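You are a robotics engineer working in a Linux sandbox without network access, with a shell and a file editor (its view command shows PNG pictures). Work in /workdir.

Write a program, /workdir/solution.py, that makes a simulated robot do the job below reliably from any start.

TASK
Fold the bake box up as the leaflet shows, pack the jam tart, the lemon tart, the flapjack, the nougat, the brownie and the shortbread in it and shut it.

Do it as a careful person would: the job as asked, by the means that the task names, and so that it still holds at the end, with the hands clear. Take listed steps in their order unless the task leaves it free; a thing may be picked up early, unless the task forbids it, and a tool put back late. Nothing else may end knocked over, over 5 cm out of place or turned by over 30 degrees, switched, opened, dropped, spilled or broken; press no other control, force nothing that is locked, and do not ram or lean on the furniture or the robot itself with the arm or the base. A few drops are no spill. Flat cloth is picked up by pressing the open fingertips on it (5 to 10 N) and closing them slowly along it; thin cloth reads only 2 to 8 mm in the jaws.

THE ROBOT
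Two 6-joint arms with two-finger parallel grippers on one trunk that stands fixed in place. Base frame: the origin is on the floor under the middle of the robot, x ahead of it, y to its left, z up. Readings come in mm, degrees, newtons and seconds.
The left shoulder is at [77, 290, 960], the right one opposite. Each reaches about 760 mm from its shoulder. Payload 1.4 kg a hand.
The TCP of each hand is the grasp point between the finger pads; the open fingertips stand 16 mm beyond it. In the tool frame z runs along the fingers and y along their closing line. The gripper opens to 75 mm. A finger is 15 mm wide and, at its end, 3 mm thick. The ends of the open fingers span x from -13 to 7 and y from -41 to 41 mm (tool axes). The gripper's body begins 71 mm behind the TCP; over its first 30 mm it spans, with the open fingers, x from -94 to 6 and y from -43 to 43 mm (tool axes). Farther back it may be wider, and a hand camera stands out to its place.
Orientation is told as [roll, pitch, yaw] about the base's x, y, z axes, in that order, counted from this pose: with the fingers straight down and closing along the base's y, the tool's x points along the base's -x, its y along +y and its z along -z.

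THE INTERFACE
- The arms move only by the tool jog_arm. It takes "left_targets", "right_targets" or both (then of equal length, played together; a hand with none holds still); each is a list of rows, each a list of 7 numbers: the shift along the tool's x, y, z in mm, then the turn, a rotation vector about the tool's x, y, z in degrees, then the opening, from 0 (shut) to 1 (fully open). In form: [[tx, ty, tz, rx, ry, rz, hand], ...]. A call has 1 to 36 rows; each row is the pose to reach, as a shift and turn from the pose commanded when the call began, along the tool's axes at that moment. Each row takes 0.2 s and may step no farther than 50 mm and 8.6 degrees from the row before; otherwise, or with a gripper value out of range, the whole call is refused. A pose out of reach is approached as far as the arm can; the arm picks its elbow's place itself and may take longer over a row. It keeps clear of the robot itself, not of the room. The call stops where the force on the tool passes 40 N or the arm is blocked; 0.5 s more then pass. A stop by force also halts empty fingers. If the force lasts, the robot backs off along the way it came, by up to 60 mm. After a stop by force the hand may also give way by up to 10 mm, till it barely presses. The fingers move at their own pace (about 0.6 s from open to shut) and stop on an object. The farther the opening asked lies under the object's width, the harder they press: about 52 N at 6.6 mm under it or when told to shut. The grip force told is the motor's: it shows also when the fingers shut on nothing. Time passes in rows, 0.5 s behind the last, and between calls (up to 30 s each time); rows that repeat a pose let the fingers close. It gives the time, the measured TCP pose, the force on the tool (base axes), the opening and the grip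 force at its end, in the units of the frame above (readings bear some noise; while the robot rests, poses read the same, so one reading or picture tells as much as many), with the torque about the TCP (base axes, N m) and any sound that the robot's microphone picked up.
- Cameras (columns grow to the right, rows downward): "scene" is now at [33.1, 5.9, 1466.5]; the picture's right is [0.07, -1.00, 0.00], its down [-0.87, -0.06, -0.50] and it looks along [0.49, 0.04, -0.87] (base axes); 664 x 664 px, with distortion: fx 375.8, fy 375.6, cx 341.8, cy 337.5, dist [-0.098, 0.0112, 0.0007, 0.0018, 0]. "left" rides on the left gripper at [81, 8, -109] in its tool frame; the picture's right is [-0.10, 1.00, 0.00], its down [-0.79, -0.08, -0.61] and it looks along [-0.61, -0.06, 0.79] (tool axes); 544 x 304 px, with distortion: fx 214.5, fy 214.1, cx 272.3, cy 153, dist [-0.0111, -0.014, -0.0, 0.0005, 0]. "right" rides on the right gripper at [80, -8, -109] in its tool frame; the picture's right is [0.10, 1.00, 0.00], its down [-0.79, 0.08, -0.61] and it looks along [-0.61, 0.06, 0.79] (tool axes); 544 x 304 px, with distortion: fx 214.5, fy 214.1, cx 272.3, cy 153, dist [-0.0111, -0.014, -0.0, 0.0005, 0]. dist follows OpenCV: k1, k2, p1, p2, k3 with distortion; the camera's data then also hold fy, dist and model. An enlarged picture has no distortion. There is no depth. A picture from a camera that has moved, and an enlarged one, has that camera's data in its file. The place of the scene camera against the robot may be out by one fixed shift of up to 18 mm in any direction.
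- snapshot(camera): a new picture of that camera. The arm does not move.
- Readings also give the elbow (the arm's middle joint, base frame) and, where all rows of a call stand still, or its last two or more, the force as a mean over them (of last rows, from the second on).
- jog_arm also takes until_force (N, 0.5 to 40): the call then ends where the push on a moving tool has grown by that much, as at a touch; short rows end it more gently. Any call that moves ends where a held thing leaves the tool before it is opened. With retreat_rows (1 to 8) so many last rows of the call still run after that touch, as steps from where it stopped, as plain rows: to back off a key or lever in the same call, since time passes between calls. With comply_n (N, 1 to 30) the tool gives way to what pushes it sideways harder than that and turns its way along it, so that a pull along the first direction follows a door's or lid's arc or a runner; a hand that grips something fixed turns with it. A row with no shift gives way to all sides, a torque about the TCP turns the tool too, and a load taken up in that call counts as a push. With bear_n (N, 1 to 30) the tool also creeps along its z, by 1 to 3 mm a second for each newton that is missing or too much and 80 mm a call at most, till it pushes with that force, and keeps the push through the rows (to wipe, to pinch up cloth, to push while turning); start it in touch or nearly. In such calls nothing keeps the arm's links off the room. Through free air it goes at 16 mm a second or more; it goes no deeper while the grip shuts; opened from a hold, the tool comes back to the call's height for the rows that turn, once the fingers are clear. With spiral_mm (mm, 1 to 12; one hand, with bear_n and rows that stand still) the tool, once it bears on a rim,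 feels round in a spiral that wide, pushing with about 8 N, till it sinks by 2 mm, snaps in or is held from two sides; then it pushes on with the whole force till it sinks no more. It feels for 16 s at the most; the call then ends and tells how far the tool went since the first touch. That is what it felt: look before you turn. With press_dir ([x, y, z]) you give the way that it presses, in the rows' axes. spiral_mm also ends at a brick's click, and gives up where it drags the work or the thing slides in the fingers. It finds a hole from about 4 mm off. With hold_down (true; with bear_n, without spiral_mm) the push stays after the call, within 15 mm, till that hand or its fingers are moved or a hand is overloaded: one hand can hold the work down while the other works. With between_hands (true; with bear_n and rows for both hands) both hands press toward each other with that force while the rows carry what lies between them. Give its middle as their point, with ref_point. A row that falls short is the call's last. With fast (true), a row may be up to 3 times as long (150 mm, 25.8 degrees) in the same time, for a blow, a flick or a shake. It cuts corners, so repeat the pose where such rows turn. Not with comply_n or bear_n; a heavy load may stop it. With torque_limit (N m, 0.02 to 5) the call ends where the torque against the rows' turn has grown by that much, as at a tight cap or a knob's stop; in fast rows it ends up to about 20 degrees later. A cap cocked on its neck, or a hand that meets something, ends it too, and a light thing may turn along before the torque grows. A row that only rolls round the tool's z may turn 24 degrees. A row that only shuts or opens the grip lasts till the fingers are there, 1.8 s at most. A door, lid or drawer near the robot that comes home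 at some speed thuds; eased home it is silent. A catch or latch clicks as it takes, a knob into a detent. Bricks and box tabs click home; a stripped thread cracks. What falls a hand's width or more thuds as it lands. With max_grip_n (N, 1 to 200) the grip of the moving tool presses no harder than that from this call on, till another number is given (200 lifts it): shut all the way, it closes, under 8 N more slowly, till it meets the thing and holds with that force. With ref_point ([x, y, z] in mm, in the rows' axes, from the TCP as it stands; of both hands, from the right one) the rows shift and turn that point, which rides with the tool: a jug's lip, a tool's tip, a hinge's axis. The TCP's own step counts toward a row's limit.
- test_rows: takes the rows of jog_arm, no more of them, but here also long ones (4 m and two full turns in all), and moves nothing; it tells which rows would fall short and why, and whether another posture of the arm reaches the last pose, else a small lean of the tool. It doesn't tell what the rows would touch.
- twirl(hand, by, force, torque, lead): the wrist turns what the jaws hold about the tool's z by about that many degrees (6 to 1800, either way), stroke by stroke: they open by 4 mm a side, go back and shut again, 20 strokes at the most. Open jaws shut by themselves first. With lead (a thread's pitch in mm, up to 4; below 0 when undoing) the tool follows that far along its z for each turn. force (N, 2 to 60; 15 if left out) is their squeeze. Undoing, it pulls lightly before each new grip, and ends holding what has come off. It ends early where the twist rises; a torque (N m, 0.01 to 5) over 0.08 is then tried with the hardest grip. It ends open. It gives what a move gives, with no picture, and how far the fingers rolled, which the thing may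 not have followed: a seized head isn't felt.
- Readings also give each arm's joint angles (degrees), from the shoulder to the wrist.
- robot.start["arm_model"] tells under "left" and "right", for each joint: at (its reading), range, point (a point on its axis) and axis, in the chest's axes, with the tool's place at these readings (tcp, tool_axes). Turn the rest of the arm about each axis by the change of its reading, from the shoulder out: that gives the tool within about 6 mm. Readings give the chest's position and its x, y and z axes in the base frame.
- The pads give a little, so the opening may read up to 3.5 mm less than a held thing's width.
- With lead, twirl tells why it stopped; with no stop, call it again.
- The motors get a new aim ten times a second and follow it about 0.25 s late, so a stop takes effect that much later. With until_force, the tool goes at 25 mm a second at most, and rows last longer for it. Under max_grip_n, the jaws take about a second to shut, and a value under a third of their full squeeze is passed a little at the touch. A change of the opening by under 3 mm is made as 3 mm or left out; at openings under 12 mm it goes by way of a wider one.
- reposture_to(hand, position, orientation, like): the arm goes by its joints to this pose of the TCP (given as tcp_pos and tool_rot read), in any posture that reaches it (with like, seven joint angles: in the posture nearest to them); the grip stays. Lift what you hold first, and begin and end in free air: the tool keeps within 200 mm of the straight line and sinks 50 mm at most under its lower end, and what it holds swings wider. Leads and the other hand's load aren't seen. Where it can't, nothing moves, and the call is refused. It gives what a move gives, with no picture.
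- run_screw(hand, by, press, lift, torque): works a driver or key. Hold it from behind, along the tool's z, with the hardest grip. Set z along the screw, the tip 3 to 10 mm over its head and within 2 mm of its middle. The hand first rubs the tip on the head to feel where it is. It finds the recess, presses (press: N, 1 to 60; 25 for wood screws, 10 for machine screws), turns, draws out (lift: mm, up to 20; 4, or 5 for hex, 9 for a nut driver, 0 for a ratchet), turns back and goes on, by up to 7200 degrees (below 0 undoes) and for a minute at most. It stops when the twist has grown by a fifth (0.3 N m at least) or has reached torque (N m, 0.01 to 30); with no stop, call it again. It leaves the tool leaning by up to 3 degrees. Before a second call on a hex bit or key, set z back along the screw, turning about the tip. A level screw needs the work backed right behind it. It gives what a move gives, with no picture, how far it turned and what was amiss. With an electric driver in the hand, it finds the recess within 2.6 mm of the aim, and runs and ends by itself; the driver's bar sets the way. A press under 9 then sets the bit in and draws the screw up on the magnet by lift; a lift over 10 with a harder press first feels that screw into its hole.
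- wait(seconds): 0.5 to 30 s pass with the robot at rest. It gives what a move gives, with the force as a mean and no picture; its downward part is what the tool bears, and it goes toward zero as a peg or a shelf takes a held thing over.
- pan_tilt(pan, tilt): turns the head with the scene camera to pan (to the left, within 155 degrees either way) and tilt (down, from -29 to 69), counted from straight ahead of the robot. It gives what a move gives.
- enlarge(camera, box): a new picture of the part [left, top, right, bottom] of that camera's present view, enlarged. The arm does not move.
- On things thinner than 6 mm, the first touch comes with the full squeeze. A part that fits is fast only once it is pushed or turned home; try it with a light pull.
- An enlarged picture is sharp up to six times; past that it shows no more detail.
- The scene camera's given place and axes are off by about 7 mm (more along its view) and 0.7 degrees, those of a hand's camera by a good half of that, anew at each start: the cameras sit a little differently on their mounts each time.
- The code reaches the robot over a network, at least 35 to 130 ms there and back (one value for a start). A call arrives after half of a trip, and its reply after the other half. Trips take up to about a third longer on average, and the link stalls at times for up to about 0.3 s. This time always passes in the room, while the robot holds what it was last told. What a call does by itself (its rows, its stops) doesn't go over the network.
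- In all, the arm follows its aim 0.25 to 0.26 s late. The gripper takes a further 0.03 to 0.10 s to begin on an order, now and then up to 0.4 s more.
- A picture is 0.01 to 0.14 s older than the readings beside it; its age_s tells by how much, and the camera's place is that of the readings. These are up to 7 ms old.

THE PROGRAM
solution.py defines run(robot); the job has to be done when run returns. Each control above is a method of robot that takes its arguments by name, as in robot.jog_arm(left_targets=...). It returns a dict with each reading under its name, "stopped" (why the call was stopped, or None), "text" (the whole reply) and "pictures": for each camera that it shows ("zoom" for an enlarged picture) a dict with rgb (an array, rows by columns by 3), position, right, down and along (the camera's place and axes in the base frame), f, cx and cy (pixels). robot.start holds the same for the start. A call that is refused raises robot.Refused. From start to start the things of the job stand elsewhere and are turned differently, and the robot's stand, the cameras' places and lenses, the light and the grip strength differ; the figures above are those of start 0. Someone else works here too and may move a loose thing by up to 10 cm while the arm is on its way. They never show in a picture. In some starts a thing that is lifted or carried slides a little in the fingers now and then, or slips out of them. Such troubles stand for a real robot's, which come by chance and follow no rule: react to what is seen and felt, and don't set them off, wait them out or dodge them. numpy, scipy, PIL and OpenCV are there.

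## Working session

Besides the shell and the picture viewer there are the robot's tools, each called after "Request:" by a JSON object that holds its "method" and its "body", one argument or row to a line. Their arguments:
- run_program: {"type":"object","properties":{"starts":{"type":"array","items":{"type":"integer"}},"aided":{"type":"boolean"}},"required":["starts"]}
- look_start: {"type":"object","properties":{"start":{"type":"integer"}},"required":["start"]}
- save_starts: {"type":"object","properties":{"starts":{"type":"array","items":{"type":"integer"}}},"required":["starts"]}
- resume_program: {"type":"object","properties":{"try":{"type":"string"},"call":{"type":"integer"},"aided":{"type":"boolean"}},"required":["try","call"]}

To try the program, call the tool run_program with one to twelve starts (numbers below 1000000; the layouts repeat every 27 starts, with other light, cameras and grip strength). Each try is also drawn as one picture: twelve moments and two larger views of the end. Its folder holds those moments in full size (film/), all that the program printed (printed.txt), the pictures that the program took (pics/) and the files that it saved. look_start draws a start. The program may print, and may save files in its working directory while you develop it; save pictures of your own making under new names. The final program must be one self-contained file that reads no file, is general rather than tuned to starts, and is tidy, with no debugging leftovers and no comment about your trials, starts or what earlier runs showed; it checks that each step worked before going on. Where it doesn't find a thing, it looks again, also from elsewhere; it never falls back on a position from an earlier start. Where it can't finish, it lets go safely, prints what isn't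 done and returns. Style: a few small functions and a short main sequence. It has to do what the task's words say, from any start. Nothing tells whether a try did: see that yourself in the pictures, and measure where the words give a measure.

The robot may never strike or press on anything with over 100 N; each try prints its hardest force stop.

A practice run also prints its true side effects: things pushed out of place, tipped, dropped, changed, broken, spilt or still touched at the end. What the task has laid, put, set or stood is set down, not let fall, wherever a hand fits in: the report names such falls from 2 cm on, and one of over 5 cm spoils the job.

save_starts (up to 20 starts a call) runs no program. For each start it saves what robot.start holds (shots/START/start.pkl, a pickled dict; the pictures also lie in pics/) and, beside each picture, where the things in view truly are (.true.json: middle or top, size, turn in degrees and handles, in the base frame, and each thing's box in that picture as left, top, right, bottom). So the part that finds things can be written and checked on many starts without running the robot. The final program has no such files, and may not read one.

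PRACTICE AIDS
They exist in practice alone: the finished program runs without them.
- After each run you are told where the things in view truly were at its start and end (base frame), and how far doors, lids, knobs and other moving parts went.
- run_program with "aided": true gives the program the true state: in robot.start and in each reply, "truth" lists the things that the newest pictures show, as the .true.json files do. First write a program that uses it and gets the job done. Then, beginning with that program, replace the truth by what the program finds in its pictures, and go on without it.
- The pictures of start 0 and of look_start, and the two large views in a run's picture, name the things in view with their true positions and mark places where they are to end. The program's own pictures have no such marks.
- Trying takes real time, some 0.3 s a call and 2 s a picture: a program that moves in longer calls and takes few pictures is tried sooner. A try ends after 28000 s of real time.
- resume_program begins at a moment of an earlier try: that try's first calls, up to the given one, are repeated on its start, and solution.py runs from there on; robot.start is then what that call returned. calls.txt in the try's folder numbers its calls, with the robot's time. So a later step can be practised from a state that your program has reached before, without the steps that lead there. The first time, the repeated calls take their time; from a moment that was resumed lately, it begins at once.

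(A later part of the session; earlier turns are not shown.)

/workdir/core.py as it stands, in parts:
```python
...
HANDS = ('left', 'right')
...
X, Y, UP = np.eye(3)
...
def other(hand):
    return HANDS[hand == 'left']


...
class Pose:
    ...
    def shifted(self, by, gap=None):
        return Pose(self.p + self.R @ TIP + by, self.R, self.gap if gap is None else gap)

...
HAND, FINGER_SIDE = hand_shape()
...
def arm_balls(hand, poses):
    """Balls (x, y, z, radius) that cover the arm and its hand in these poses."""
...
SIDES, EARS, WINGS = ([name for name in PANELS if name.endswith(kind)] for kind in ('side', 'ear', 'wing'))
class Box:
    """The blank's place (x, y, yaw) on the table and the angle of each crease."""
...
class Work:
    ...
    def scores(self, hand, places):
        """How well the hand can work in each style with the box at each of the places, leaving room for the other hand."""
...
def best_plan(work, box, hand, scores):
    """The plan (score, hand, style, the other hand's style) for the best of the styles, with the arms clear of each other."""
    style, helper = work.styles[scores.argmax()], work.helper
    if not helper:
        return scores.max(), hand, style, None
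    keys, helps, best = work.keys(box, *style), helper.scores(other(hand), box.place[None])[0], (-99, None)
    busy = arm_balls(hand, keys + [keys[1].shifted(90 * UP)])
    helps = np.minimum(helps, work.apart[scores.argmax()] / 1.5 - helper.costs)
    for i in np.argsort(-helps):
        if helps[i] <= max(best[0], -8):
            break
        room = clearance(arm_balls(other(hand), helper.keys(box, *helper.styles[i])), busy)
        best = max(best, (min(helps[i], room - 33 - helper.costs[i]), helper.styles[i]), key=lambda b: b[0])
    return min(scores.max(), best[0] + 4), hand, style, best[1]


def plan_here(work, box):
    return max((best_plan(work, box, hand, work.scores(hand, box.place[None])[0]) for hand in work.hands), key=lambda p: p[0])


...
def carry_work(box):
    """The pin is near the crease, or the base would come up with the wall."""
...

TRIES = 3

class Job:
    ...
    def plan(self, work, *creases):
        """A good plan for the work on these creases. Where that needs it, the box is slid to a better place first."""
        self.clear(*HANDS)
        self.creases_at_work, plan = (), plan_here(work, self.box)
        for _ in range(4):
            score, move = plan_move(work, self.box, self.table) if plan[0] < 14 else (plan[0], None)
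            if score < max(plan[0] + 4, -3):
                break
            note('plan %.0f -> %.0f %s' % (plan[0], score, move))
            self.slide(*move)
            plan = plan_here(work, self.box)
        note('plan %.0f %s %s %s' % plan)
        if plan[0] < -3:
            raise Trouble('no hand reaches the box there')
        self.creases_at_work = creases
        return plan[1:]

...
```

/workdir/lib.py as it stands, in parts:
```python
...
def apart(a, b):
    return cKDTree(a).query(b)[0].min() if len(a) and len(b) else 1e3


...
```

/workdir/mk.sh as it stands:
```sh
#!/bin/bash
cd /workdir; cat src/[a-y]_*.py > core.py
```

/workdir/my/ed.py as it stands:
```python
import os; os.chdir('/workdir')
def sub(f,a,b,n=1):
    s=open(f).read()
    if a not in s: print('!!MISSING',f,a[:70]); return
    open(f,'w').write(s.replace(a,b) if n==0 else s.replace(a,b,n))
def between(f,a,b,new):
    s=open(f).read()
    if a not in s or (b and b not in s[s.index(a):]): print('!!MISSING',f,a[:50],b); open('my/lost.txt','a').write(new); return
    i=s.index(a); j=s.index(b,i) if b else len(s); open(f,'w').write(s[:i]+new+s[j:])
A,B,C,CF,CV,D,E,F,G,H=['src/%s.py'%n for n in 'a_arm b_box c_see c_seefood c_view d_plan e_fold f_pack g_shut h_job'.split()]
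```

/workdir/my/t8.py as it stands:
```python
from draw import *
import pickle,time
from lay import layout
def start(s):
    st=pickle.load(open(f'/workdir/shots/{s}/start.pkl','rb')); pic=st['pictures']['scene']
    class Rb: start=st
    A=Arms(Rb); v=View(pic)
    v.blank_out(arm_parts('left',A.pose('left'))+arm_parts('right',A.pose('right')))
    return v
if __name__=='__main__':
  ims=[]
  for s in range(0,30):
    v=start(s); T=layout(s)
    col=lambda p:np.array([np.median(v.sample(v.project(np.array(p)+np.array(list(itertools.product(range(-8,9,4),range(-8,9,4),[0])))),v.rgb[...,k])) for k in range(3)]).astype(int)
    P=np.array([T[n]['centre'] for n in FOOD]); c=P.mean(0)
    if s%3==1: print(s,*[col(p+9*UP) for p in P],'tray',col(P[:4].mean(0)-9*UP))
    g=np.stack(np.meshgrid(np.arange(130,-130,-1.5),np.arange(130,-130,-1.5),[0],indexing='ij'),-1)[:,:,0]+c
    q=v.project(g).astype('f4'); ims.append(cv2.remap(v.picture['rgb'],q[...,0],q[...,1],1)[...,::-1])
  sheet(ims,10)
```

```bash
cd /workdir && cat src/c_see.py src/c_seefood.py src/c_view.py; cat mkfinal.py
```

```text
def edge_table():
    """Points along the panels' edges and slots: their panel, place and way out, and whether the card is cut there."""
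    rows = []
    slots = [np.array([(u, -66.7), (u + 35, -66.7), (u + 35, -71.6), (u, -71.6)]) for u in (-68, 33)]
    for index, outline in [(i, panel[3]) for i, panel in enumerate(PANELS.values())] + [(0, slot) for slot in slots]:
        for a, b in zip(outline, np.roll(outline, -1, 0)):
            count, out = int(np.linalg.norm(b - a) / 6), unit(np.array([b[1] - a[1], a[0] - b[0]]))
            for point in a + np.outer((np.arange(count) + 0.5) / max(count, 1), b - a):
                beyond = [i for i, panel in enumerate(PANELS.values())
                          if cv2.pointPolygonTest(panel[3].astype('f4'), point + out, False) > 0]
                rows.append((index, (*point, 0), (*out, 0), beyond in ([], [index]), beyond == [index]))
    return [np.array(column) for column in zip(*rows)]


EDGE_PANEL, EDGE_POINT, EDGE_OUT, EDGE_CUT, EDGE_SLOT = edge_table()
CONVEX = [ConvexHull(panel[3]).equations for panel in PANELS.values()]


def on_panels(names):
    return np.array([name in names for name in PANELS])[EDGE_PANEL]


def edges(box):
    """The edge points of the box, their ways out and their panels' normals."""
    R, t = (np.array(x)[EDGE_PANEL] for x in zip(*map(box.frame, PANELS)))
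    return (R @ EDGE_POINT[..., None])[..., 0] + t, (R @ EDGE_OUT[..., None])[..., 0], R[..., 2]


def first_hit(box, eye, points):
    """How far along the ray to each point the box is met: 1 at the point, infinite where it is missed."""
    nearest = np.full(len(points), np.inf)
    for name, sides in zip(PANELS, CONVEX):
        R, t = box.frame(name)
        start, rays = (eye - t) @ R, (points - eye) @ R
        far = -start[2] / np.where(rays[:, 2] == 0, 1e-9, rays[:, 2])
        inside = ((start + far[:, None] * rays)[:, :2] @ sides[:, :2].T + sides[:, 2]).max(1) < 0.3
        nearest = np.where(inside & (far > 0), np.minimum(nearest, far), nearest)
    return nearest


SHADE = 0.35


class View:
    """A picture and its camera's true place. white is high on card and low on wood and cut edges."""

    def __init__(self, picture):
        self.picture, self.eye = picture, np.array(picture['position'], float)
        self.axes = np.array([picture['right'], picture['down'], picture['along']], float)
        self.rgb = gaussian_filter(picture['rgb'].astype('f4'), (0.7, 0.7, 0))
        self.white, self.shade = (self.rgb[..., 2] + 4) / (self.rgb[..., 0] + 35), -SHADE * np.log(self.rgb[..., 0] + 20)

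    def moved(self, shift, R, pivot=0):
        """This view with its camera turned about the pivot and then shifted."""
        view = copy.copy(self)
        view.eye, view.axes = pivot + shift + R @ (self.eye - pivot), self.axes @ R.T
        return view

    def along_with(self, old, new):
        """This view, moved as a box moves from its old place to its new one."""
        return self.moved(new.at(0, 0) - old.at(0, 0), turn(UP, new.place[2] - old.place[2]), old.at(0, 0))

    def depth(self, points):
        return (points - self.eye) @ self.axes[2]

    def project(self, points):
        x, y, z = np.moveaxis((points - self.eye) @ self.axes.T, -1, 0)
        x, y = np.clip([x, y] / np.maximum(z, 1), -1.7, 1.7)
        k1, k2, p1, p2, _ = self.picture.get('dist', np.zeros(5))
        r2, f = x * x + y * y, self.picture['f']
        k = 1 + k1 * r2 + k2 * r2 * r2
        x, y = x * k + 2 * p1 * x * y + p2 * (r2 + 2 * x * x), y * k + p1 * (r2 + 2 * y * y) + 2 * p2 * x * y
        return np.stack([x * f + self.picture['cx'], y * self.picture.get('fy', f) + self.picture['cy']], -1)

    def sample(self, pixels, layer='white'):
        return map_coordinates(getattr(self, layer), np.moveaxis(pixels[..., ::-1], -1, 0), order=1, cval=np.nan)

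    def colours(self, grid):
        return cv2.remap(self.rgb, self.project(grid).astype('f4'), None, cv2.INTER_LINEAR)

    def blank_out(self, groups):
        """Leaves out what these groups of points cover."""
        mask = np.zeros(self.white.shape, 'u1')
        for points in groups:
            if np.sum(self.depth(points) > 25) > 2:
                cv2.fillConvexPoly(mask, cv2.convexHull(self.project(points[self.depth(points) > 25]).astype('i4')), 1)
        self.white = np.where(cv2.dilate(mask, np.ones((11, 11))) > 0, np.nan, self.white)


class Borders:
    """The places where a view should show card ending: white card at a cut edge or against the table, or a steep face's shade."""

    def __init__(self, view, box, names=PANELS):
        points, outs, normals = edges(box)
        index = np.tile(np.nonzero(on_panels(names) & (view.depth(points) > 40) & np.isfinite(view.sample(view.project(points))))[0], 2)
        face = np.repeat([CARD / 2, -CARD / 2], len(index) // 2)
        points, outs, normals = points[index] + face[:, None] * normals[index], outs[index], normals[index]
        far = np.linalg.norm(points - view.eye, axis=1)[:, None]
        rays, pixel = (points - view.eye) / far, far / view.picture['f']
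        runs = np.cross(outs, normals)
        across = unit(np.cross(rays, runs))
        across *= np.sign(np.sum(across * (outs * -np.sum(rays * normals, 1)[:, None] + normals * np.sum(rays * outs, 1)[:, None]), 1)
                          * face)[:, None]
        cut = EDGE_CUT[index] & (-np.sum(rays * outs, 1) * CARD > 1.2 * pixel[:, 0])
        facing = np.sum(rays * normals, 1) * face < 0
        inner, here, outer = first_hit(box, view.eye, np.vstack([points + k * across for k in (-3, 0, 4)])).reshape(3, -1)
        keep = np.isfinite(inner) & (np.minimum(inner, here) > 1 - 14 / far[:, 0])
        steep = facing & (normals[:, 2] * np.sign(face) < 0.85)
        keep &= np.where(EDGE_SLOT[index], face > 0, cut | steep | (facing & np.isinf(outer)))
        pixels = view.project(points)
        spacing = view.project(points + 6 * runs) - pixels + 1e-9
        keep &= index % np.ceil(4 / np.linalg.norm(spacing, axis=1)) == 0
        normals = unit(spacing)[:, ::-1] * [1, -1]
        normals *= np.sign(np.sum(normals * (view.project(points + across) - pixels), 1))[:, None]
        self.index, self.points, self.pixels, self.normals, self.steep, self.plain = (
            x[keep] for x in (index, points, pixels, normals, steep, cut | np.isinf(outer) | EDGE_SLOT[index]))
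        lengths = np.clip(np.linalg.norm(spacing[keep], axis=1), 4, 12)
        crowd = np.maximum(0, 1 - cdist(self.pixels, self.pixels) / lengths[:, None]) * (self.normals @ self.normals.T > 0.7)
        self.weights = lengths / 6 / crowd.sum(1)

    def slopes(self, view, box, pivot, creases):
        """By how many pixels the borders move with the box's place, the camera's pose and the creases' angles."""
        def about(axis, point):
            return np.radians(np.cross(axis, self.points - point))
        still = 0 * self.points
        moves = [still + X, still + Y, about(UP, box.at(0, 0))] + [still - a for a in np.eye(3)] + [about(-a, pivot) for a in np.eye(3)]
        for name in creases:
            middle, out, inward = box.crease(name)
            moves.append(about(np.cross(out, inward), middle) * on_panels(family(name))[self.index, None])
        return np.sum((view.project(self.points + moves) - self.pixels) * self.normals, -1).T

    def find(self, view, reach):
        """How far off the clearest drop in whiteness or shade lies, in pixels, and how clear it is; nan where hidden."""
        steps = np.arange(-reach - 1.5, reach + 1.6, 0.5)
        pixels, steps = self.pixels[:, None] + steps[:, None] * self.normals[:, None], steps[2:-2]
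        profiles = np.array([view.sample(pixels) * self.plain[:, None], view.sample(pixels, 'shade') * self.steep[:, None]])
        drops = (profiles[..., :-4] - profiles[..., 4:]).max(0)
        best = np.nan_to_num(drops * np.exp(-0.5 * (steps / (reach + 1)) ** 2))[:, 1:-1].argmax(1) + 1
        a, b, c = (drops[np.arange(len(best)), best + k] for k in (-1, 0, 1))
        return steps[best] + 0.25 * np.clip((a - c) / np.minimum(a - 2 * b + c, -1e-6), -2, 2), b + 0 * drops.sum(1)

    def evidence(self, view, reach=1.5):
        """For each border point in sight, its share of the picture's edges: counted against it where the picture shows none."""
        drops = self.find(view, reach)[1]
        return (self.weights * np.clip(drops / 0.04 - 1, np.where(EDGE_CUT[self.index] & self.plain, -1, -0.2), 1))[np.isfinite(drops)]


def edge_maps(view, radius):
    """For eight directions, how clearly the whiteness drops that way within the radius of each pixel."""
    slopes, disc = np.gradient(gaussian_filter(view.white, 0.8)), cv2.getStructuringElement(cv2.MORPH_ELLIPSE, (2 * radius + 1,) * 2)
    drops = [-2.5 * (np.cos(a) * slopes[1] + np.sin(a) * slopes[0]) - 1.5 * np.hypot(*slopes) for a in np.arange(8) * np.pi / 4]
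    maps = [cv2.blur(cv2.dilate(np.clip(np.nan_to_num(drop) / 0.025 - 0.3, 0, 1).astype('f4'), disc), (radius | 1,) * 2) for drop in drops]
    return np.pad(np.where(np.isnan(view.white), 0.4, maps), ((0, 0), (1, 1), (1, 1)), constant_values=0.4)


def likely_places(view, box, span, turn_span, names):
    """The box at the places near its own that fit the view, best first."""
    borders, step, middle = Borders(view, box, names), np.clip(span / 9, 3, 12), box.at(0, 0)
    maps = edge_maps(view, int(0.8 * step * view.picture['f'] / np.linalg.norm(middle - view.eye)) + 1)
    shifts, scores, places = level_grid(0, span, step).reshape(-1, 3), [], []
    for yaw in np.arange(-turn_span, turn_span + 0.1, step / 2.5):
        pixels = view.project((borders.points - middle) @ turn(UP, yaw).T + middle + shifts[:, None])
        column, row = np.moveaxis(np.clip(pixels + 1.5, 0, np.array(maps.shape[:0:-1]) - 1).astype(int), -1, 0)
        way = np.round((np.degrees(np.arctan2(*borders.normals.T[::-1])) - yaw) / 45).astype(int) % 8
        scores += list(maps[way, row, column].sum(1) - 2 * np.linalg.norm(shifts, axis=1) / span)
        places += list(box.place + shifts + yaw * UP)
    scores, places = np.array(scores), np.array(places)
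    for _ in range(4):
        yield box.but(place=places[scores.argmax()])
        scores[np.linalg.norm((places - places[scores.argmax()]) * [1, 1, 2], axis=1) < 3.5 * step] = -np.inf


def support(views, box, names=PANELS, reach=1.5):
    """The evidence of all the views for these panels' borders."""
    return np.concatenate([Borders(view, box, names).evidence(view, reach) for view in views])


def agreement(views, box, names=PANELS, reach=1.5):
    """The share of the borders in sight that the views confirm; near a half when hardly any are in sight."""
    evidence = support(views, box, names, reach)
    return 0.5 + 0.5 * evidence.sum() / (np.abs(evidence).sum() + 8)


def likely_angles(views, box, names):
    """The box with those angles of a chain of creases that fit the views, best first."""
    ranges = [np.arange(-45.0 if name in EARS else 0, 110, 3.3 * len(names)) for name in names]
    angles = np.array(list(itertools.product(*ranges)))
    options = [box.but(dict(zip(names, row))) for row in angles]
    scores = np.array([support(views, option, family(names[0]), 2.5 * len(names)).sum() for option in options])
    for _ in range(2 * len(names)):
        yield options[scores.argmax()]
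        scores[np.abs(angles - angles[scores.argmax()]).max(1) < 12] = -np.inf


def refine(views, box, slack, loose=(), names=PANELS, reaches=(6, 6, 4, 2.5, 1.5)):
    """Fits the loose creases and, within their slack, the box's place and each camera's pose to the borders in the views."""
    def state(x):
        poses, turns = x[3:len(slack)].reshape(-1, 2, 3), x[len(slack):]
        return ([view.moved(shift, spun(spin), pivot) for view, (shift, spin) in zip(views, poses)],
                box.but({name: box.angles[name] + by for name, by in zip(loose, turns)}, box.place + x[:3]))
    loose, pivot = sorted({*loose, *box.loose()}), box.at(0, 60)
    spread = np.r_[slack, [5] * len(loose)]
    x = 0 * spread
    for reach in reaches:
        (cameras, model), parts = state(x * spread), []
        for camera, own in zip(cameras, np.eye(len(views))):
            borders = Borders(camera, model, names)
            slopes, (offsets, drops) = borders.slopes(camera, model, pivot, loose), borders.find(camera, reach)
            parts.append((np.c_[slopes[:, :3], np.kron(own, slopes[:, 3:9]), slopes[:, 9:]] * spread,
                          np.nan_to_num(offsets), borders.weights * (drops > 0.04)))
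        (slopes, offsets, weights), step = map(np.concatenate, zip(*parts)), 0 * x
        for _ in range(5):
            weighted = slopes.T * weights / (4 + (5 * (slopes @ step - offsets) / reach) ** 2)
            step = np.linalg.solve(weighted @ slopes + np.eye(len(x)), weighted @ offsets - x)
        x += step
    return state(x * spread)


def match(views, box, slack, names=(), span=24, turn_span=6):
    """Fits the box to the views: first the panels that cannot have turned far, then the named creases."""
    def merit(fit):
        return support(*fit, steady).sum() - 10 * np.linalg.norm((fit[1].place - box.place)[:2]) / span
    steady = PANELS.keys() - {child for name in names for child in family(name)}
    fits = [refine(views[:1], guess, slack[:9], (), steady, (12, 8) * (span > 50) + (6, 6, 4, 2.5, 1.5))
            for guess in (box, *likely_places(views[0], box, span, turn_span, steady))]
    return match_creases(*refine(views, max(fits, key=merit)[1], slack, (), steady, (8, 6, 4, 2.5, 1.5)), slack, names)


def match_creases(views, box, slack, names):
    """Fits the named creases anew, whatever their angles were thought to be."""
    def merit(fit):
        return support(*fit).sum() - 0.1 * sum(abs(fit[1].angles[name] - box.angles[name]) for name in names)
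    best = box
    for name in names:
        if PANELS[name][0] not in names:
            linked = [child for child in family(name) if child in names]
            guesses = [best, *likely_angles(views, best, linked)]
            views, best = max((refine(views, guess, np.array(slack) / 2, linked, reaches=(5, 3, 1.5)) for guess in guesses), key=merit)
    return views, best


def level_grid(middle, span, step):
    offsets = np.arange(-span, span + 0.1, step)
    return middle + offsets[:, None, None] * X + offsets[:, None] * Y


def opened(mask, size):
    return cv2.morphologyEx(np.uint8(mask), cv2.MORPH_OPEN, np.ones((size, size)))


def filled(mask):
    """The convex hull of each patch of a mask."""
    hulls = [cv2.convexHull(patch) for patch in cv2.findContours(np.uint8(mask), cv2.RETR_EXTERNAL, cv2.CHAIN_APPROX_SIMPLE)[0]]
    return cv2.drawContours(np.zeros(mask.shape, 'u1'), hulls, -1, 1, -1) > 0


def depth_in(mask):
    """How far inside a mask of 4 mm cells each cell lies; below 0 outside it."""
    inside, outside = (np.minimum(cv2.distanceTransform(np.uint8(part), cv2.DIST_L2, 5), 250) for part in (mask, ~mask))
    return 4 * (inside - outside)


class TableMap:
    """The wooden top round the blank, and the other things on it."""

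    def __init__(self, view, blank):
        self.grid = grid = level_grid((500, 100, TABLE), 700, 4)
        colours = np.log(cv2.GaussianBlur(view.colours(grid), (0, 0), 1) + 10)
        warmth, light = colours[..., 0] - colours[..., 2], colours[..., 0]
        away = -depth_in(np.isfinite(first_hit(blank, view.eye, grid.reshape(-1, 3))).reshape(light.shape))
        ring = (away > 20) & (away < 70)
        free = opened((warmth > 0.35 * np.median(warmth[ring])) & (light > np.median(light[ring]) - 0.4) | (away < 14), 5)
        labels = cv2.connectedComponents(opened(free, 11))[1]
        self.top = depth_in(filled(labels == np.median(labels[away < 0])))
        self.things = depth_in(filled(opened((self.top > 20) & (free == 0) & np.isfinite(view.sample(view.project(grid))), 4)))

    def lookup(self, field, points):
        return map_coordinates(field, np.moveaxis(points - self.grid[0, 0, :2], -1, 0) / 4, order=1, cval=-99)

    def on_top(self, points):
        return self.lookup(self.top, points)

    def free(self, points, overhang, berth):
        """Above 0 at the points (x, y) that are on the top, or nearly, and clear of the other things."""
        return np.minimum(self.lookup(self.top, points) + overhang, self.lookup(-self.things, points) - berth)


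class Pastry(NamedTuple):
    length: float
    width: float
    height: float
    colour: tuple
    slot: tuple


FOOD = {'jam tart': Pastry(42, 41, 17, (167, 6, 24), (-52, 29)), 'lemon tart': Pastry(42, 41, 17, (235, 191, 30), (52, 29)),
        'flapjack': Pastry(42, 36, 18, (200, 139, 51), (-52, -27)), 'nougat': Pastry(40, 30, 20, (234, 149, 160), (0, 30)),
        'brownie': Pastry(38, 38, 20, (108, 62, 31), (52, -27)), 'shortbread': Pastry(44, 28, 17, (226, 199, 136), (1, -26))}
TRAY, WOOD = TABLE + 4, np.array([201, 162, 106])


def balanced(view):
    """The view with its colours as logarithms, in the light in which the table's wood has its usual colour."""
    view, colours = copy.copy(view), view.colours(level_grid((450, 0, TABLE), 350, 10)[14:-14])
    warm = np.vstack([colours[colours[..., 0] > 1.25 * colours[..., 2] + 9], WOOD])
    light = np.percentile(warm[warm[:, 0] > 0.6 * np.percentile(warm[:, 0], 93)], 58, axis=0) / WOOD
    view.rgb = np.log(view.rgb / light + 40).astype('f4')
    return view


def unlikeness(shades, name):
    """How far these shades are from a pastry's colour. The tarts' fillings may shine."""
    shines = (-25, 0, 25, 55) if 'tart' in name else [0]
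    off = np.array([shades - np.log(np.clip(np.add(FOOD[name].colour, shine), 0, 255) + 40) for shine in shines])
    return np.linalg.norm(off - 0.6 * off.mean(-1, keepdims=True), axis=-1).min(0) * (0.8 if 'tart' in name else 1)


def find_food(view, allowed, before, known):
    """The spots of the pastries in sight, beside the known ones: each is a lone patch with its colour and outline, most likely where it was before."""
    view, grid, fits, spots = balanced(view), level_grid((450, 0, TRAY + 18), 450, 3), [], dict(known)
    shades = view.colours(grid)
    smooth = cv2.blur(shades, (5, 5)) + 0 * view.sample(view.project(grid))[..., None]
    steps = [np.roll(smooth, np.rint(11 * polar(X, Y, angle)[:2]).astype(int), (0, 1)) for angle in range(0, 360, 15)] - smooth
    apart = np.nan_to_num(np.sort(np.sum(steps * unit(np.nansum(steps, 0) + 1e-6), -1), 0)[[3, 13]].min(0), nan=-1)
    for name in sorted(FOOD.keys() - known):
        scores = np.minimum(2 * apart, 0.35 + 0.1 * apart) - cv2.blur(unlikeness(shades, name), (7, 7)) - 9 * (allowed(grid[..., :2]) < 0)
        for _ in range(4):
            near = grid.reshape(-1, 3)[scores.argmax()]
            scores[np.linalg.norm(grid - near, axis=2) < 30] = -9
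            score, spot = fit_pastry(view, name, near, 12)
            fits.append((score + np.interp(np.linalg.norm((spot - before[name])[:2]), [10, 30, 120, 160], [0.1, 0, 0, -0.1]) if name in before else score, spot, name))
    for score, spot, name in sorted(fits, key=lambda fit: -fit[0]):
        if score > 0 and name not in spots and all(np.linalg.norm((spot - taken)[:2]) > 24 for taken in spots.values()):
            spots[name] = spot
    return spots


def fit_pastry(view, name, near, span):
    """The spot (x, y, z of its foot, yaw) at which a pastry's outline fits the view best, after a score that is above 0 if it is there."""
    length, width, height = FOOD[name][:3]
    foot, round_ = np.array([*near[:2], TRAY]), 'tart' in name
    corners = np.array([width / 2 * polar(X, Y, angle) for angle in range(0, 360, 45)] if round_
                       else list(itertools.product((-length / 2, length / 2), (-width / 2, width / 2), [0])))
    shifts, fits = level_grid(0, span, 1.5).reshape(-1, 1, 3), []
    unlike = unlikeness(view.colours(level_grid(foot + height * UP, 8, 4).reshape(-1, 3) + shifts), name).mean(1)
    far = 0.006 * np.maximum(0, np.linalg.norm(shifts[:, 0], axis=1) - 15)
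    for yaw in range(0, 1 if round_ else 180, 5):
        low = foot + corners @ turn(UP, yaw).T
        high = view.eye + (low + height * UP - view.eye) * (view.eye[2] - TRAY) / (view.eye[2] - TRAY - height)
        outline = np.vstack([low, high])[ConvexHull(np.vstack([low, high])[:, :2]).vertices]
        runs = np.repeat(np.roll(outline, -1, 0) - outline, 5, 0)
        points = np.repeat(outline, 5, 0) + runs * np.tile(np.arange(0.1, 1, 0.2), len(outline))[:, None] + shifts
        inner, outer = (view.colours(points + k * unit(np.cross(runs, UP))) for k in (-2, 2))
        scores = np.average(np.sqrt(np.minimum(np.linalg.norm(inner - outer, axis=2), 0.8)), 1, np.linalg.norm(runs, axis=1)) - 0.3 * unlike - far
        fits.append((scores.max() - unlike[scores.argmax()] - 0.25, *(foot + shifts[scores.argmax(), 0]), yaw))
    return max(fits)[0], np.array(max(fits)[1:])


CAMERAS = ('scene',) + HANDS
SLACK = np.r_[20, 20, 6, 0, 0, 1, 0.1, 0.1, 0, np.tile([2.5, 2.5, 2.5, 0.3, 0.3, 0.3], 2)]
BOARD = [level_grid((x, y, 880), 55, 55) for x in (5, 115) for y in range(-385, 386, 110)]


def mounted(view, mount):
    return view.moved(mount[:3], spun(mount[3:]), view.eye)


def match_camera(view, blank):
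    """Fits a view to the blank, allowing for a camera that points some degrees off."""
    turned = [mounted(view, np.r_[0, 0, 0, spin @ view.axes]) for spin in level_grid(0, 4, 0.4).reshape(-1, 3)]
    turned.sort(key=lambda option: -support([option], blank, reach=3).sum())
    return max((match([option], blank, (10, 10, 2, 0, 0, 8, 0.7, 0.7, 0), (), 24, 4) for option in turned[:3]), key=lambda fit: agreement(*fit))


class Cameras:
    """Takes pictures. It knows how far each camera sits off its given place, and how to trim that while the arms are parked."""

    def __init__(self, arms):
        self.arms, self.robot, self.parked = arms, arms.robot, {}
        self.mounts, self.trims = ({camera: np.zeros(6) for camera in CAMERAS} for _ in range(2))

    def placed(self, camera, picture):
        """The view in a picture, without what the arms hide."""
        view = View(picture)
        if camera in HANDS:
            (p, R), pose = self.arms.read(camera), self.arms.pose(camera)
            view.in_tool = view.moved(-p, R.T, p)
            view.eye, view.axes = (getattr(mounted(view.in_tool, self.mounts[camera]).moved(pose.p, pose.R), key) for key in ('eye', 'axes'))
        view.blank_out(sum((arm_parts(hand, self.arms.pose(hand))[:3 if hand == camera else None] for hand in HANDS), BOARD))
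        return view

    def whole(self, camera):
        self.arms.wait(0.5)
        return self.placed(camera, self.robot.snapshot(camera=camera)['pictures'][camera])

    def enlarged(self, camera, points):
        """The view of these points from the head or a parked hand."""
        pixels, size = self.parked[camera].project(points), np.array(self.parked[camera].white.shape[::-1])
        corner = np.clip(pixels.min(0) - 5, 0, size - 60)
        frame = np.r_[corner, np.clip(pixels.max(0) + 5, corner + 50, size - 1)].astype(int).tolist()
        return mounted(self.placed(camera, self.robot.enlarge(camera=camera, box=frame)['pictures']['zoom']), self.trims[camera])

    def watch(self, box, cameras=CAMERAS):
        """Enlarged views of the box."""
        self.arms.wait(0.5)
        points = np.vstack([box.footprint() + 30 * way for way in (X, -X, Y, -Y, UP)])
        return [self.enlarged(camera, points) for camera in cameras]

    def align(self, blank):
        """Trims the parked cameras until they show the blank at its true place."""
        for camera in CAMERAS:
            self.parked[camera], self.trims[camera] = self.whole(camera), np.zeros(6)
            view, = self.watch(blank, [camera])
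            (seen,), there = match_camera(view, blank)
            keep('align', [view], blank, [seen], there, ())
            if agreement([seen], there) < 0.7:
                raise Trouble('the blank has been moved')
            seen = seen.along_with(there, blank)
            self.trims[camera] = np.r_[seen.eye - view.eye, spin_of(seen.axes.T @ view.axes)]
            self.parked[camera] = mounted(self.parked[camera], self.trims[camera])


def overviews(hand, box):
    """Varied poses from which a hand's camera has the whole blank in view."""
    idle = arm_balls(other(hand), [PARKED[other(hand)]])
    for roll, lean, v in ((-75, 0, 100), (-20, 20, 20), (25, -10, 100), (80, 10, 20)):
        target, options = box.at(0, v), []
        azimuth = np.degrees(np.arctan2(*(target - SHOULDER[hand])[1::-1]))
        for tilt, far, share in itertools.product(range(-30, 41, 10), range(300, 520, 40), (1, 0.6)):
            pose = Pose(target, aim(azimuth, tilt, share * roll), 75, tool_point=[80 - 0.61 * far, 0, 0.79 * far - 109]).shifted(0 * UP)
            room = min(reach(hand, [pose]), pose.hull()[:, 2].min() - TABLE - 60, 600 - pose.hull()[:, 0].max(),
                       clearance(arm_balls(hand, [pose]), idle) - 60, 14)
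            options.append((5 * room - far / 10 - 0.3 * abs(tilt - lean) + 20 * share, pose))
        yield max(options, key=lambda option: option[0])[1]


APEXES = np.array([[5, -39.2, 16], [5, 39.2, 16]])


def fingertips(views):
    """Where the open fingers end in a hand's pictures: they alone are dark in all of them."""
    light = np.max([view.rgb[..., 0] for view in views], 0)
    tips = []
    for corner in views[0].in_tool.project(APEXES).astype(int) - 32:
        patch = cv2.resize(light[corner[1]:, corner[0]:][:64, :64], None, fx=4, fy=4)
        rows, columns = np.nonzero(patch < (np.percentile(patch, 2) + np.median(patch)) / 2)
        tips.append(corner + np.array([columns[rows < rows.min() + 6].mean(), rows.min() - 2]) / 4 - 0.375)
    return np.array(tips)


def sightings(cameras, box):
    """Views of the blank from several poses of each hand, with the hand and its joints' readings."""
    for hand in HANDS:
        for pose in overviews(hand, box):
            cameras.arms.travel(hand, pose)
            yield cameras.whole(hand), hand, cameras.arms.joints(hand) - cameras.arms.zero[hand]
        cameras.arms.park(hand)


def calibration(sights, box):
    """The blank at its true place, and for each hand the joints' zero errors and the camera's mount."""
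    tips = {hand: fingertips([view for view, h, _ in sights if h == hand]) for hand in HANDS}
    spread = np.r_[15, 15, 1, np.tile([1.2, 1.5, 1.5, 2.5, 2, 2.5, 6, 6, 6, 0.4, 0.4, 0.4], 2)]

    def unpacked(x):
        return box.but(place=box.place + x[:3]), dict(zip(HANDS, x[3:].reshape(2, 2, 6)))

    def expected(errors, view, hand, joints):
        return mounted(view.in_tool, errors[hand][1]).moved(*forward(hand, joints + errors[hand][0]))

    def misfit(x):
        (blank, errors), terms = unpacked(x), [x / spread]
        for sight, seen, there in fits:
            told, true = expected(errors, *sight), seen.along_with(there, blank)
            terms += [(true.eye - told.eye + 100 * (true.axes[2] - told.axes[2])) / 2, spin_of(true.axes.T @ told.axes) / 0.5]
        return np.concatenate(terms + [(mounted(view.in_tool, errors[h][1]).project(APEXES) - tips[h]).ravel() / 1.4 for view, h, _ in sights])
    x, fits = np.zeros(27), []
    for span in (72, 54, 24):
        x = least_squares(misfit, x, x_scale=spread, loss='cauchy', f_scale=3).x
        (blank, errors), fits = unpacked(x), []
        for sight in sights:
            view = expected(errors, *sight)
            view.white = sight[0].white
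            seen, there = match([view], blank, np.array([30, 30, 6, 0, 0, 20, 4, 4, 0]) * span / 72, (), span, span / 6)
            fits += [(sight, *seen, there)] * int(agreement(seen, there) > 0.78)
    if min(sum(sight[1] == hand for sight, _, _ in fits) for hand in HANDS) < 2:
        raise Trouble('a hand camera does not see the blank')
    x = least_squares(misfit, x, x_scale=spread, loss='cauchy', f_scale=3).x
    note('cal %s rms %.2f' % (len(fits), np.sqrt(np.mean(misfit(x)[27:] ** 2))))
    return unpacked(x)
import re
L=[l for l in open('/workdir/core.py').read().split('\n') if not re.match(r'\s*(note|keep|zoom)\(',l)]
open('/workdir/final.py','w').write('\n'.join(L))
```

```bash
cd /workdir/my && cat > rf.py <<'E'
import sys; sys.path.insert(0,'/workdir')
from core import *
np.set_printoptions(precision=1,suppress=True)
def part(i):
    i=i%(12+len(HAND))
    if i<5: return 'upper'
    if i<11: return 'fore%d'%(i-5)
    if i<12: return 'wrist'
    p=HAND[i-12]; return ('finger' if FINGER_SIDE[i-12] else 'cam' if p[0]>8 else 'body' if p[2]>-110 else 'neck')
an={n:87 for n in SIDES+EARS}|{'wall top':50}
for place in ([399,142,-9],[380,170,10],[360,180,-30],[380,120,30]):
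    box=Box(place,an); W=carry_work(box); H=W.helper; print(place,plan_here(W,box))
    rows=[]
    for hand in HANDS:
        sc=W.scores(hand,box.place[None])[0]; hs=H.scores(other(hand),box.place[None])[0]
        for k in np.argsort(-sc)[:8]:
            keys=W.keys(box,*W.styles[k]); busy=arm_balls(hand,keys+[keys[1].shifted(90*UP)]); best=(-99,)
            for i in np.nonzero(hs>0)[0]:
                a=arm_balls(other(hand),H.keys(box,*H.styles[i])); D=cdist(a[:,:3],busy[:,:3])-a[:,3:]-busy[:,3]; m,n=np.unravel_index(D.argmin(),D.shape)
                best=max(best,(round(min(hs[i],D.min()-33-H.costs[i])),round(hs[i]),round(D.min()),round(W.apart[k][i]),part(m),part(n),n//(12+len(HAND)),H.styles[i]))
            rows.append((round(sc[k],1),hand,W.styles[k],best))
    for r in sorted(rows,reverse=True)[:7]: print('  ',r)
E
python3 rf.py
```

```text
[399, 142, -9] (np.float64(-10.814913204378866), 'right', (1, 10, 50), ((35, -5), 300, 30))
   (np.float64(-2.4), 'right', (1, 10, 50), (-15, 19, 24, 34, 'body', 'cam', np.int64(2), ((35, -5), 300, 30)))
   (np.float64(-3.3), 'right', (1, 0, 50), (-19, 19, 20, 24, 'body', 'body', np.int64(2), ((35, -5), 300, 30)))
   (np.float64(-3.7), 'right', (-1, 10, -50), (-27, 21, 10, -13, 'cam', 'cam', np.int64(2), ((0, 15), 60, 0)))
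   (np.float64(-5.5), 'right', (1, 10, 20), (-23, 19, 16, 23, 'body', 'body', np.int64(2), ((35, -5), 300, 30)))
   (np.float64(-5.8), 'right', (1, 20, 20), (-8, 19, 31, 33, 'body', 'cam', np.int64(2), ((35, -5), 300, 30)))
   (np.float64(-6.1), 'right', (1, 0, 20), (-31, 17, 9, 8, 'body', 'body', np.int64(2), ((0, 15), 270, 30)))
   (np.float64(-6.3), 'right', (-1, 0, -20), (-22, 21, 15, 0, 'cam', 'cam', np.int64(2), ((0, 15), 60, 0)))
[380, 170, 10] (np.float64(-20.409330625435906), 'right', (-1, 30, 0), ((0, 15), 240, 30))
   (np.float64(-6.7), 'right', (-1, 30, 0), (-24, 8, 18, 4, 'body', 'body', np.int64(2), ((0, 15), 240, 30)))
   (np.float64(-7.8), 'right', (-1, 20, 50), (-22, 8, 20, 14, 'body', 'body', np.int64(2), ((0, 15), 240, 30)))
   (np.float64(-8.4), 'left', (1, 20, 50), (-78, 20, -40, -49, 'fore2', 'fore4', np.int64(0), ((0, -25), 90, 30)))
   (np.float64(-9.0), 'right', (-1, 10, 20), (-31, 21, 6, 1, 'cam', 'finger', np.int64(2), ((0, 15), 30, 0)))
   (np.float64(-9.2), 'right', (-1, 30, -50), (-27, 21, 10, 1, 'wrist', 'body', np.int64(2), ((0, 15), 30, 0)))
   (np.float64(-9.3), 'right', (-1, 20, -20), (-28, 21, 9, 1, 'cam', 'body', np.int64(2), ((0, 15), 30, 0)))
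   (np.float64(-9.8), 'right', (-1, 10, 50), (-31, 22, 5, -9, 'cam', 'body', np.int64(2), ((35, -5), 0, 0)))
[360, 180, -30] (np.float64(-6.868754976015422), 'right', (-1, -10, -50), ((0, 15), 330, 30))
   (np.float64(9.8), 'right', (-1, -10, -50), (-11, 17, 30, 42, 'body', 'cam', np.int64(2), ((0, 15), 330, 30)))
   (np.float64(5.1), 'right', (-1, 0, -50), (-17, 19, 22, 11, 'body', 'body', np.int64(2), ((-35, 15), 330, 15)))
   (np.float64(3.2), 'right', (-1, -20, -20), (-8, 17, 33, 35, 'body', 'body', np.int64(2), ((0, 15), 330, 30)))
   (np.float64(2.6), 'right', (1, -20, -50), (-22, 15, 20, 14, 'body', 'body', np.int64(2), ((0, 15), 300, 30)))
   (np.float64(2.5), 'right', (-1, -20, 0), (-18, 19, 21, 14, 'body', 'body', np.int64(2), ((-35, 15), 330, 15)))
   (np.float64(1.8), 'right', (-1, -10, -20), (-22, 19, 17, 11, 'body', 'body', np.int64(2), ((-35, 15), 330, 15)))
   (np.float64(-2.8), 'right', (1, -30, -20), (-19, 15, 23, 13, 'body', 'body', np.int64(1), ((0, 15), 300, 30)))
[380, 120, 30] (np.float64(-18.461599007834906), 'right', (-1, 20, 50), ((0, 15), 240, 30))
   (np.float64(4.5), 'left', (1, 20, 50), (-99,))
   (np.float64(3.0), 'left', (1, 10, 50), (-99,))
   (np.float64(0.2), 'left', (1, 20, 20), (-99,))
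   (np.float64(-2.0), 'left', (-1, 30, 20), (-98, 5, -59, -39, 'fore5', 'fore1', np.int64(0), ((-35, -5), 0, 30)))
   (np.float64(-2.1), 'left', (1, 0, 50), (-99,))
   (np.float64(-3.0), 'left', (1, 10, 20), (-99,))
   (np.float64(-3.1), 'left', (1, 20, 0), (-99,))
```

```bash
cd /workdir && PYTHONPATH=my python3 - <<'E'
from ed import *
sub(D,"room - 33 - helper.costs[i]","room - 25 - helper.costs[i]")
sub(H,"if score < max(plan[0] + 4, -3):","if score < max(plan[0] + 4, -6):")
sub(H,"if plan[0] < -3:","if plan[0] < -6:")
sub(H,"TRIES = 3","TRIES = 4")
E
./mk.sh; cd my; time python3 dry.py 5 10 19 23; cd ..; cat > solution.py <<'E'
import sys; sys.path.insert(0,'/workdir')
import dev
def run(robot): dev.run(robot,False)
E
```

```text
5 f292 990s cpu27 sl11 
10 f260 895s cpu26 sl6 raise_front>(6) raise_back>(23 l-7 j3=95z112lg26) shut(21 l-6 j3=94z193lg67)
19 f248 984s cpu40 sl12 raise_front>(5) shut>>(24 l-8 j3=96z176lg38)
23 f304 940s cpu24 sl9 LLW>(7)
real	1m7.828s
user	1m53.592s
sys	0m4.797s
```

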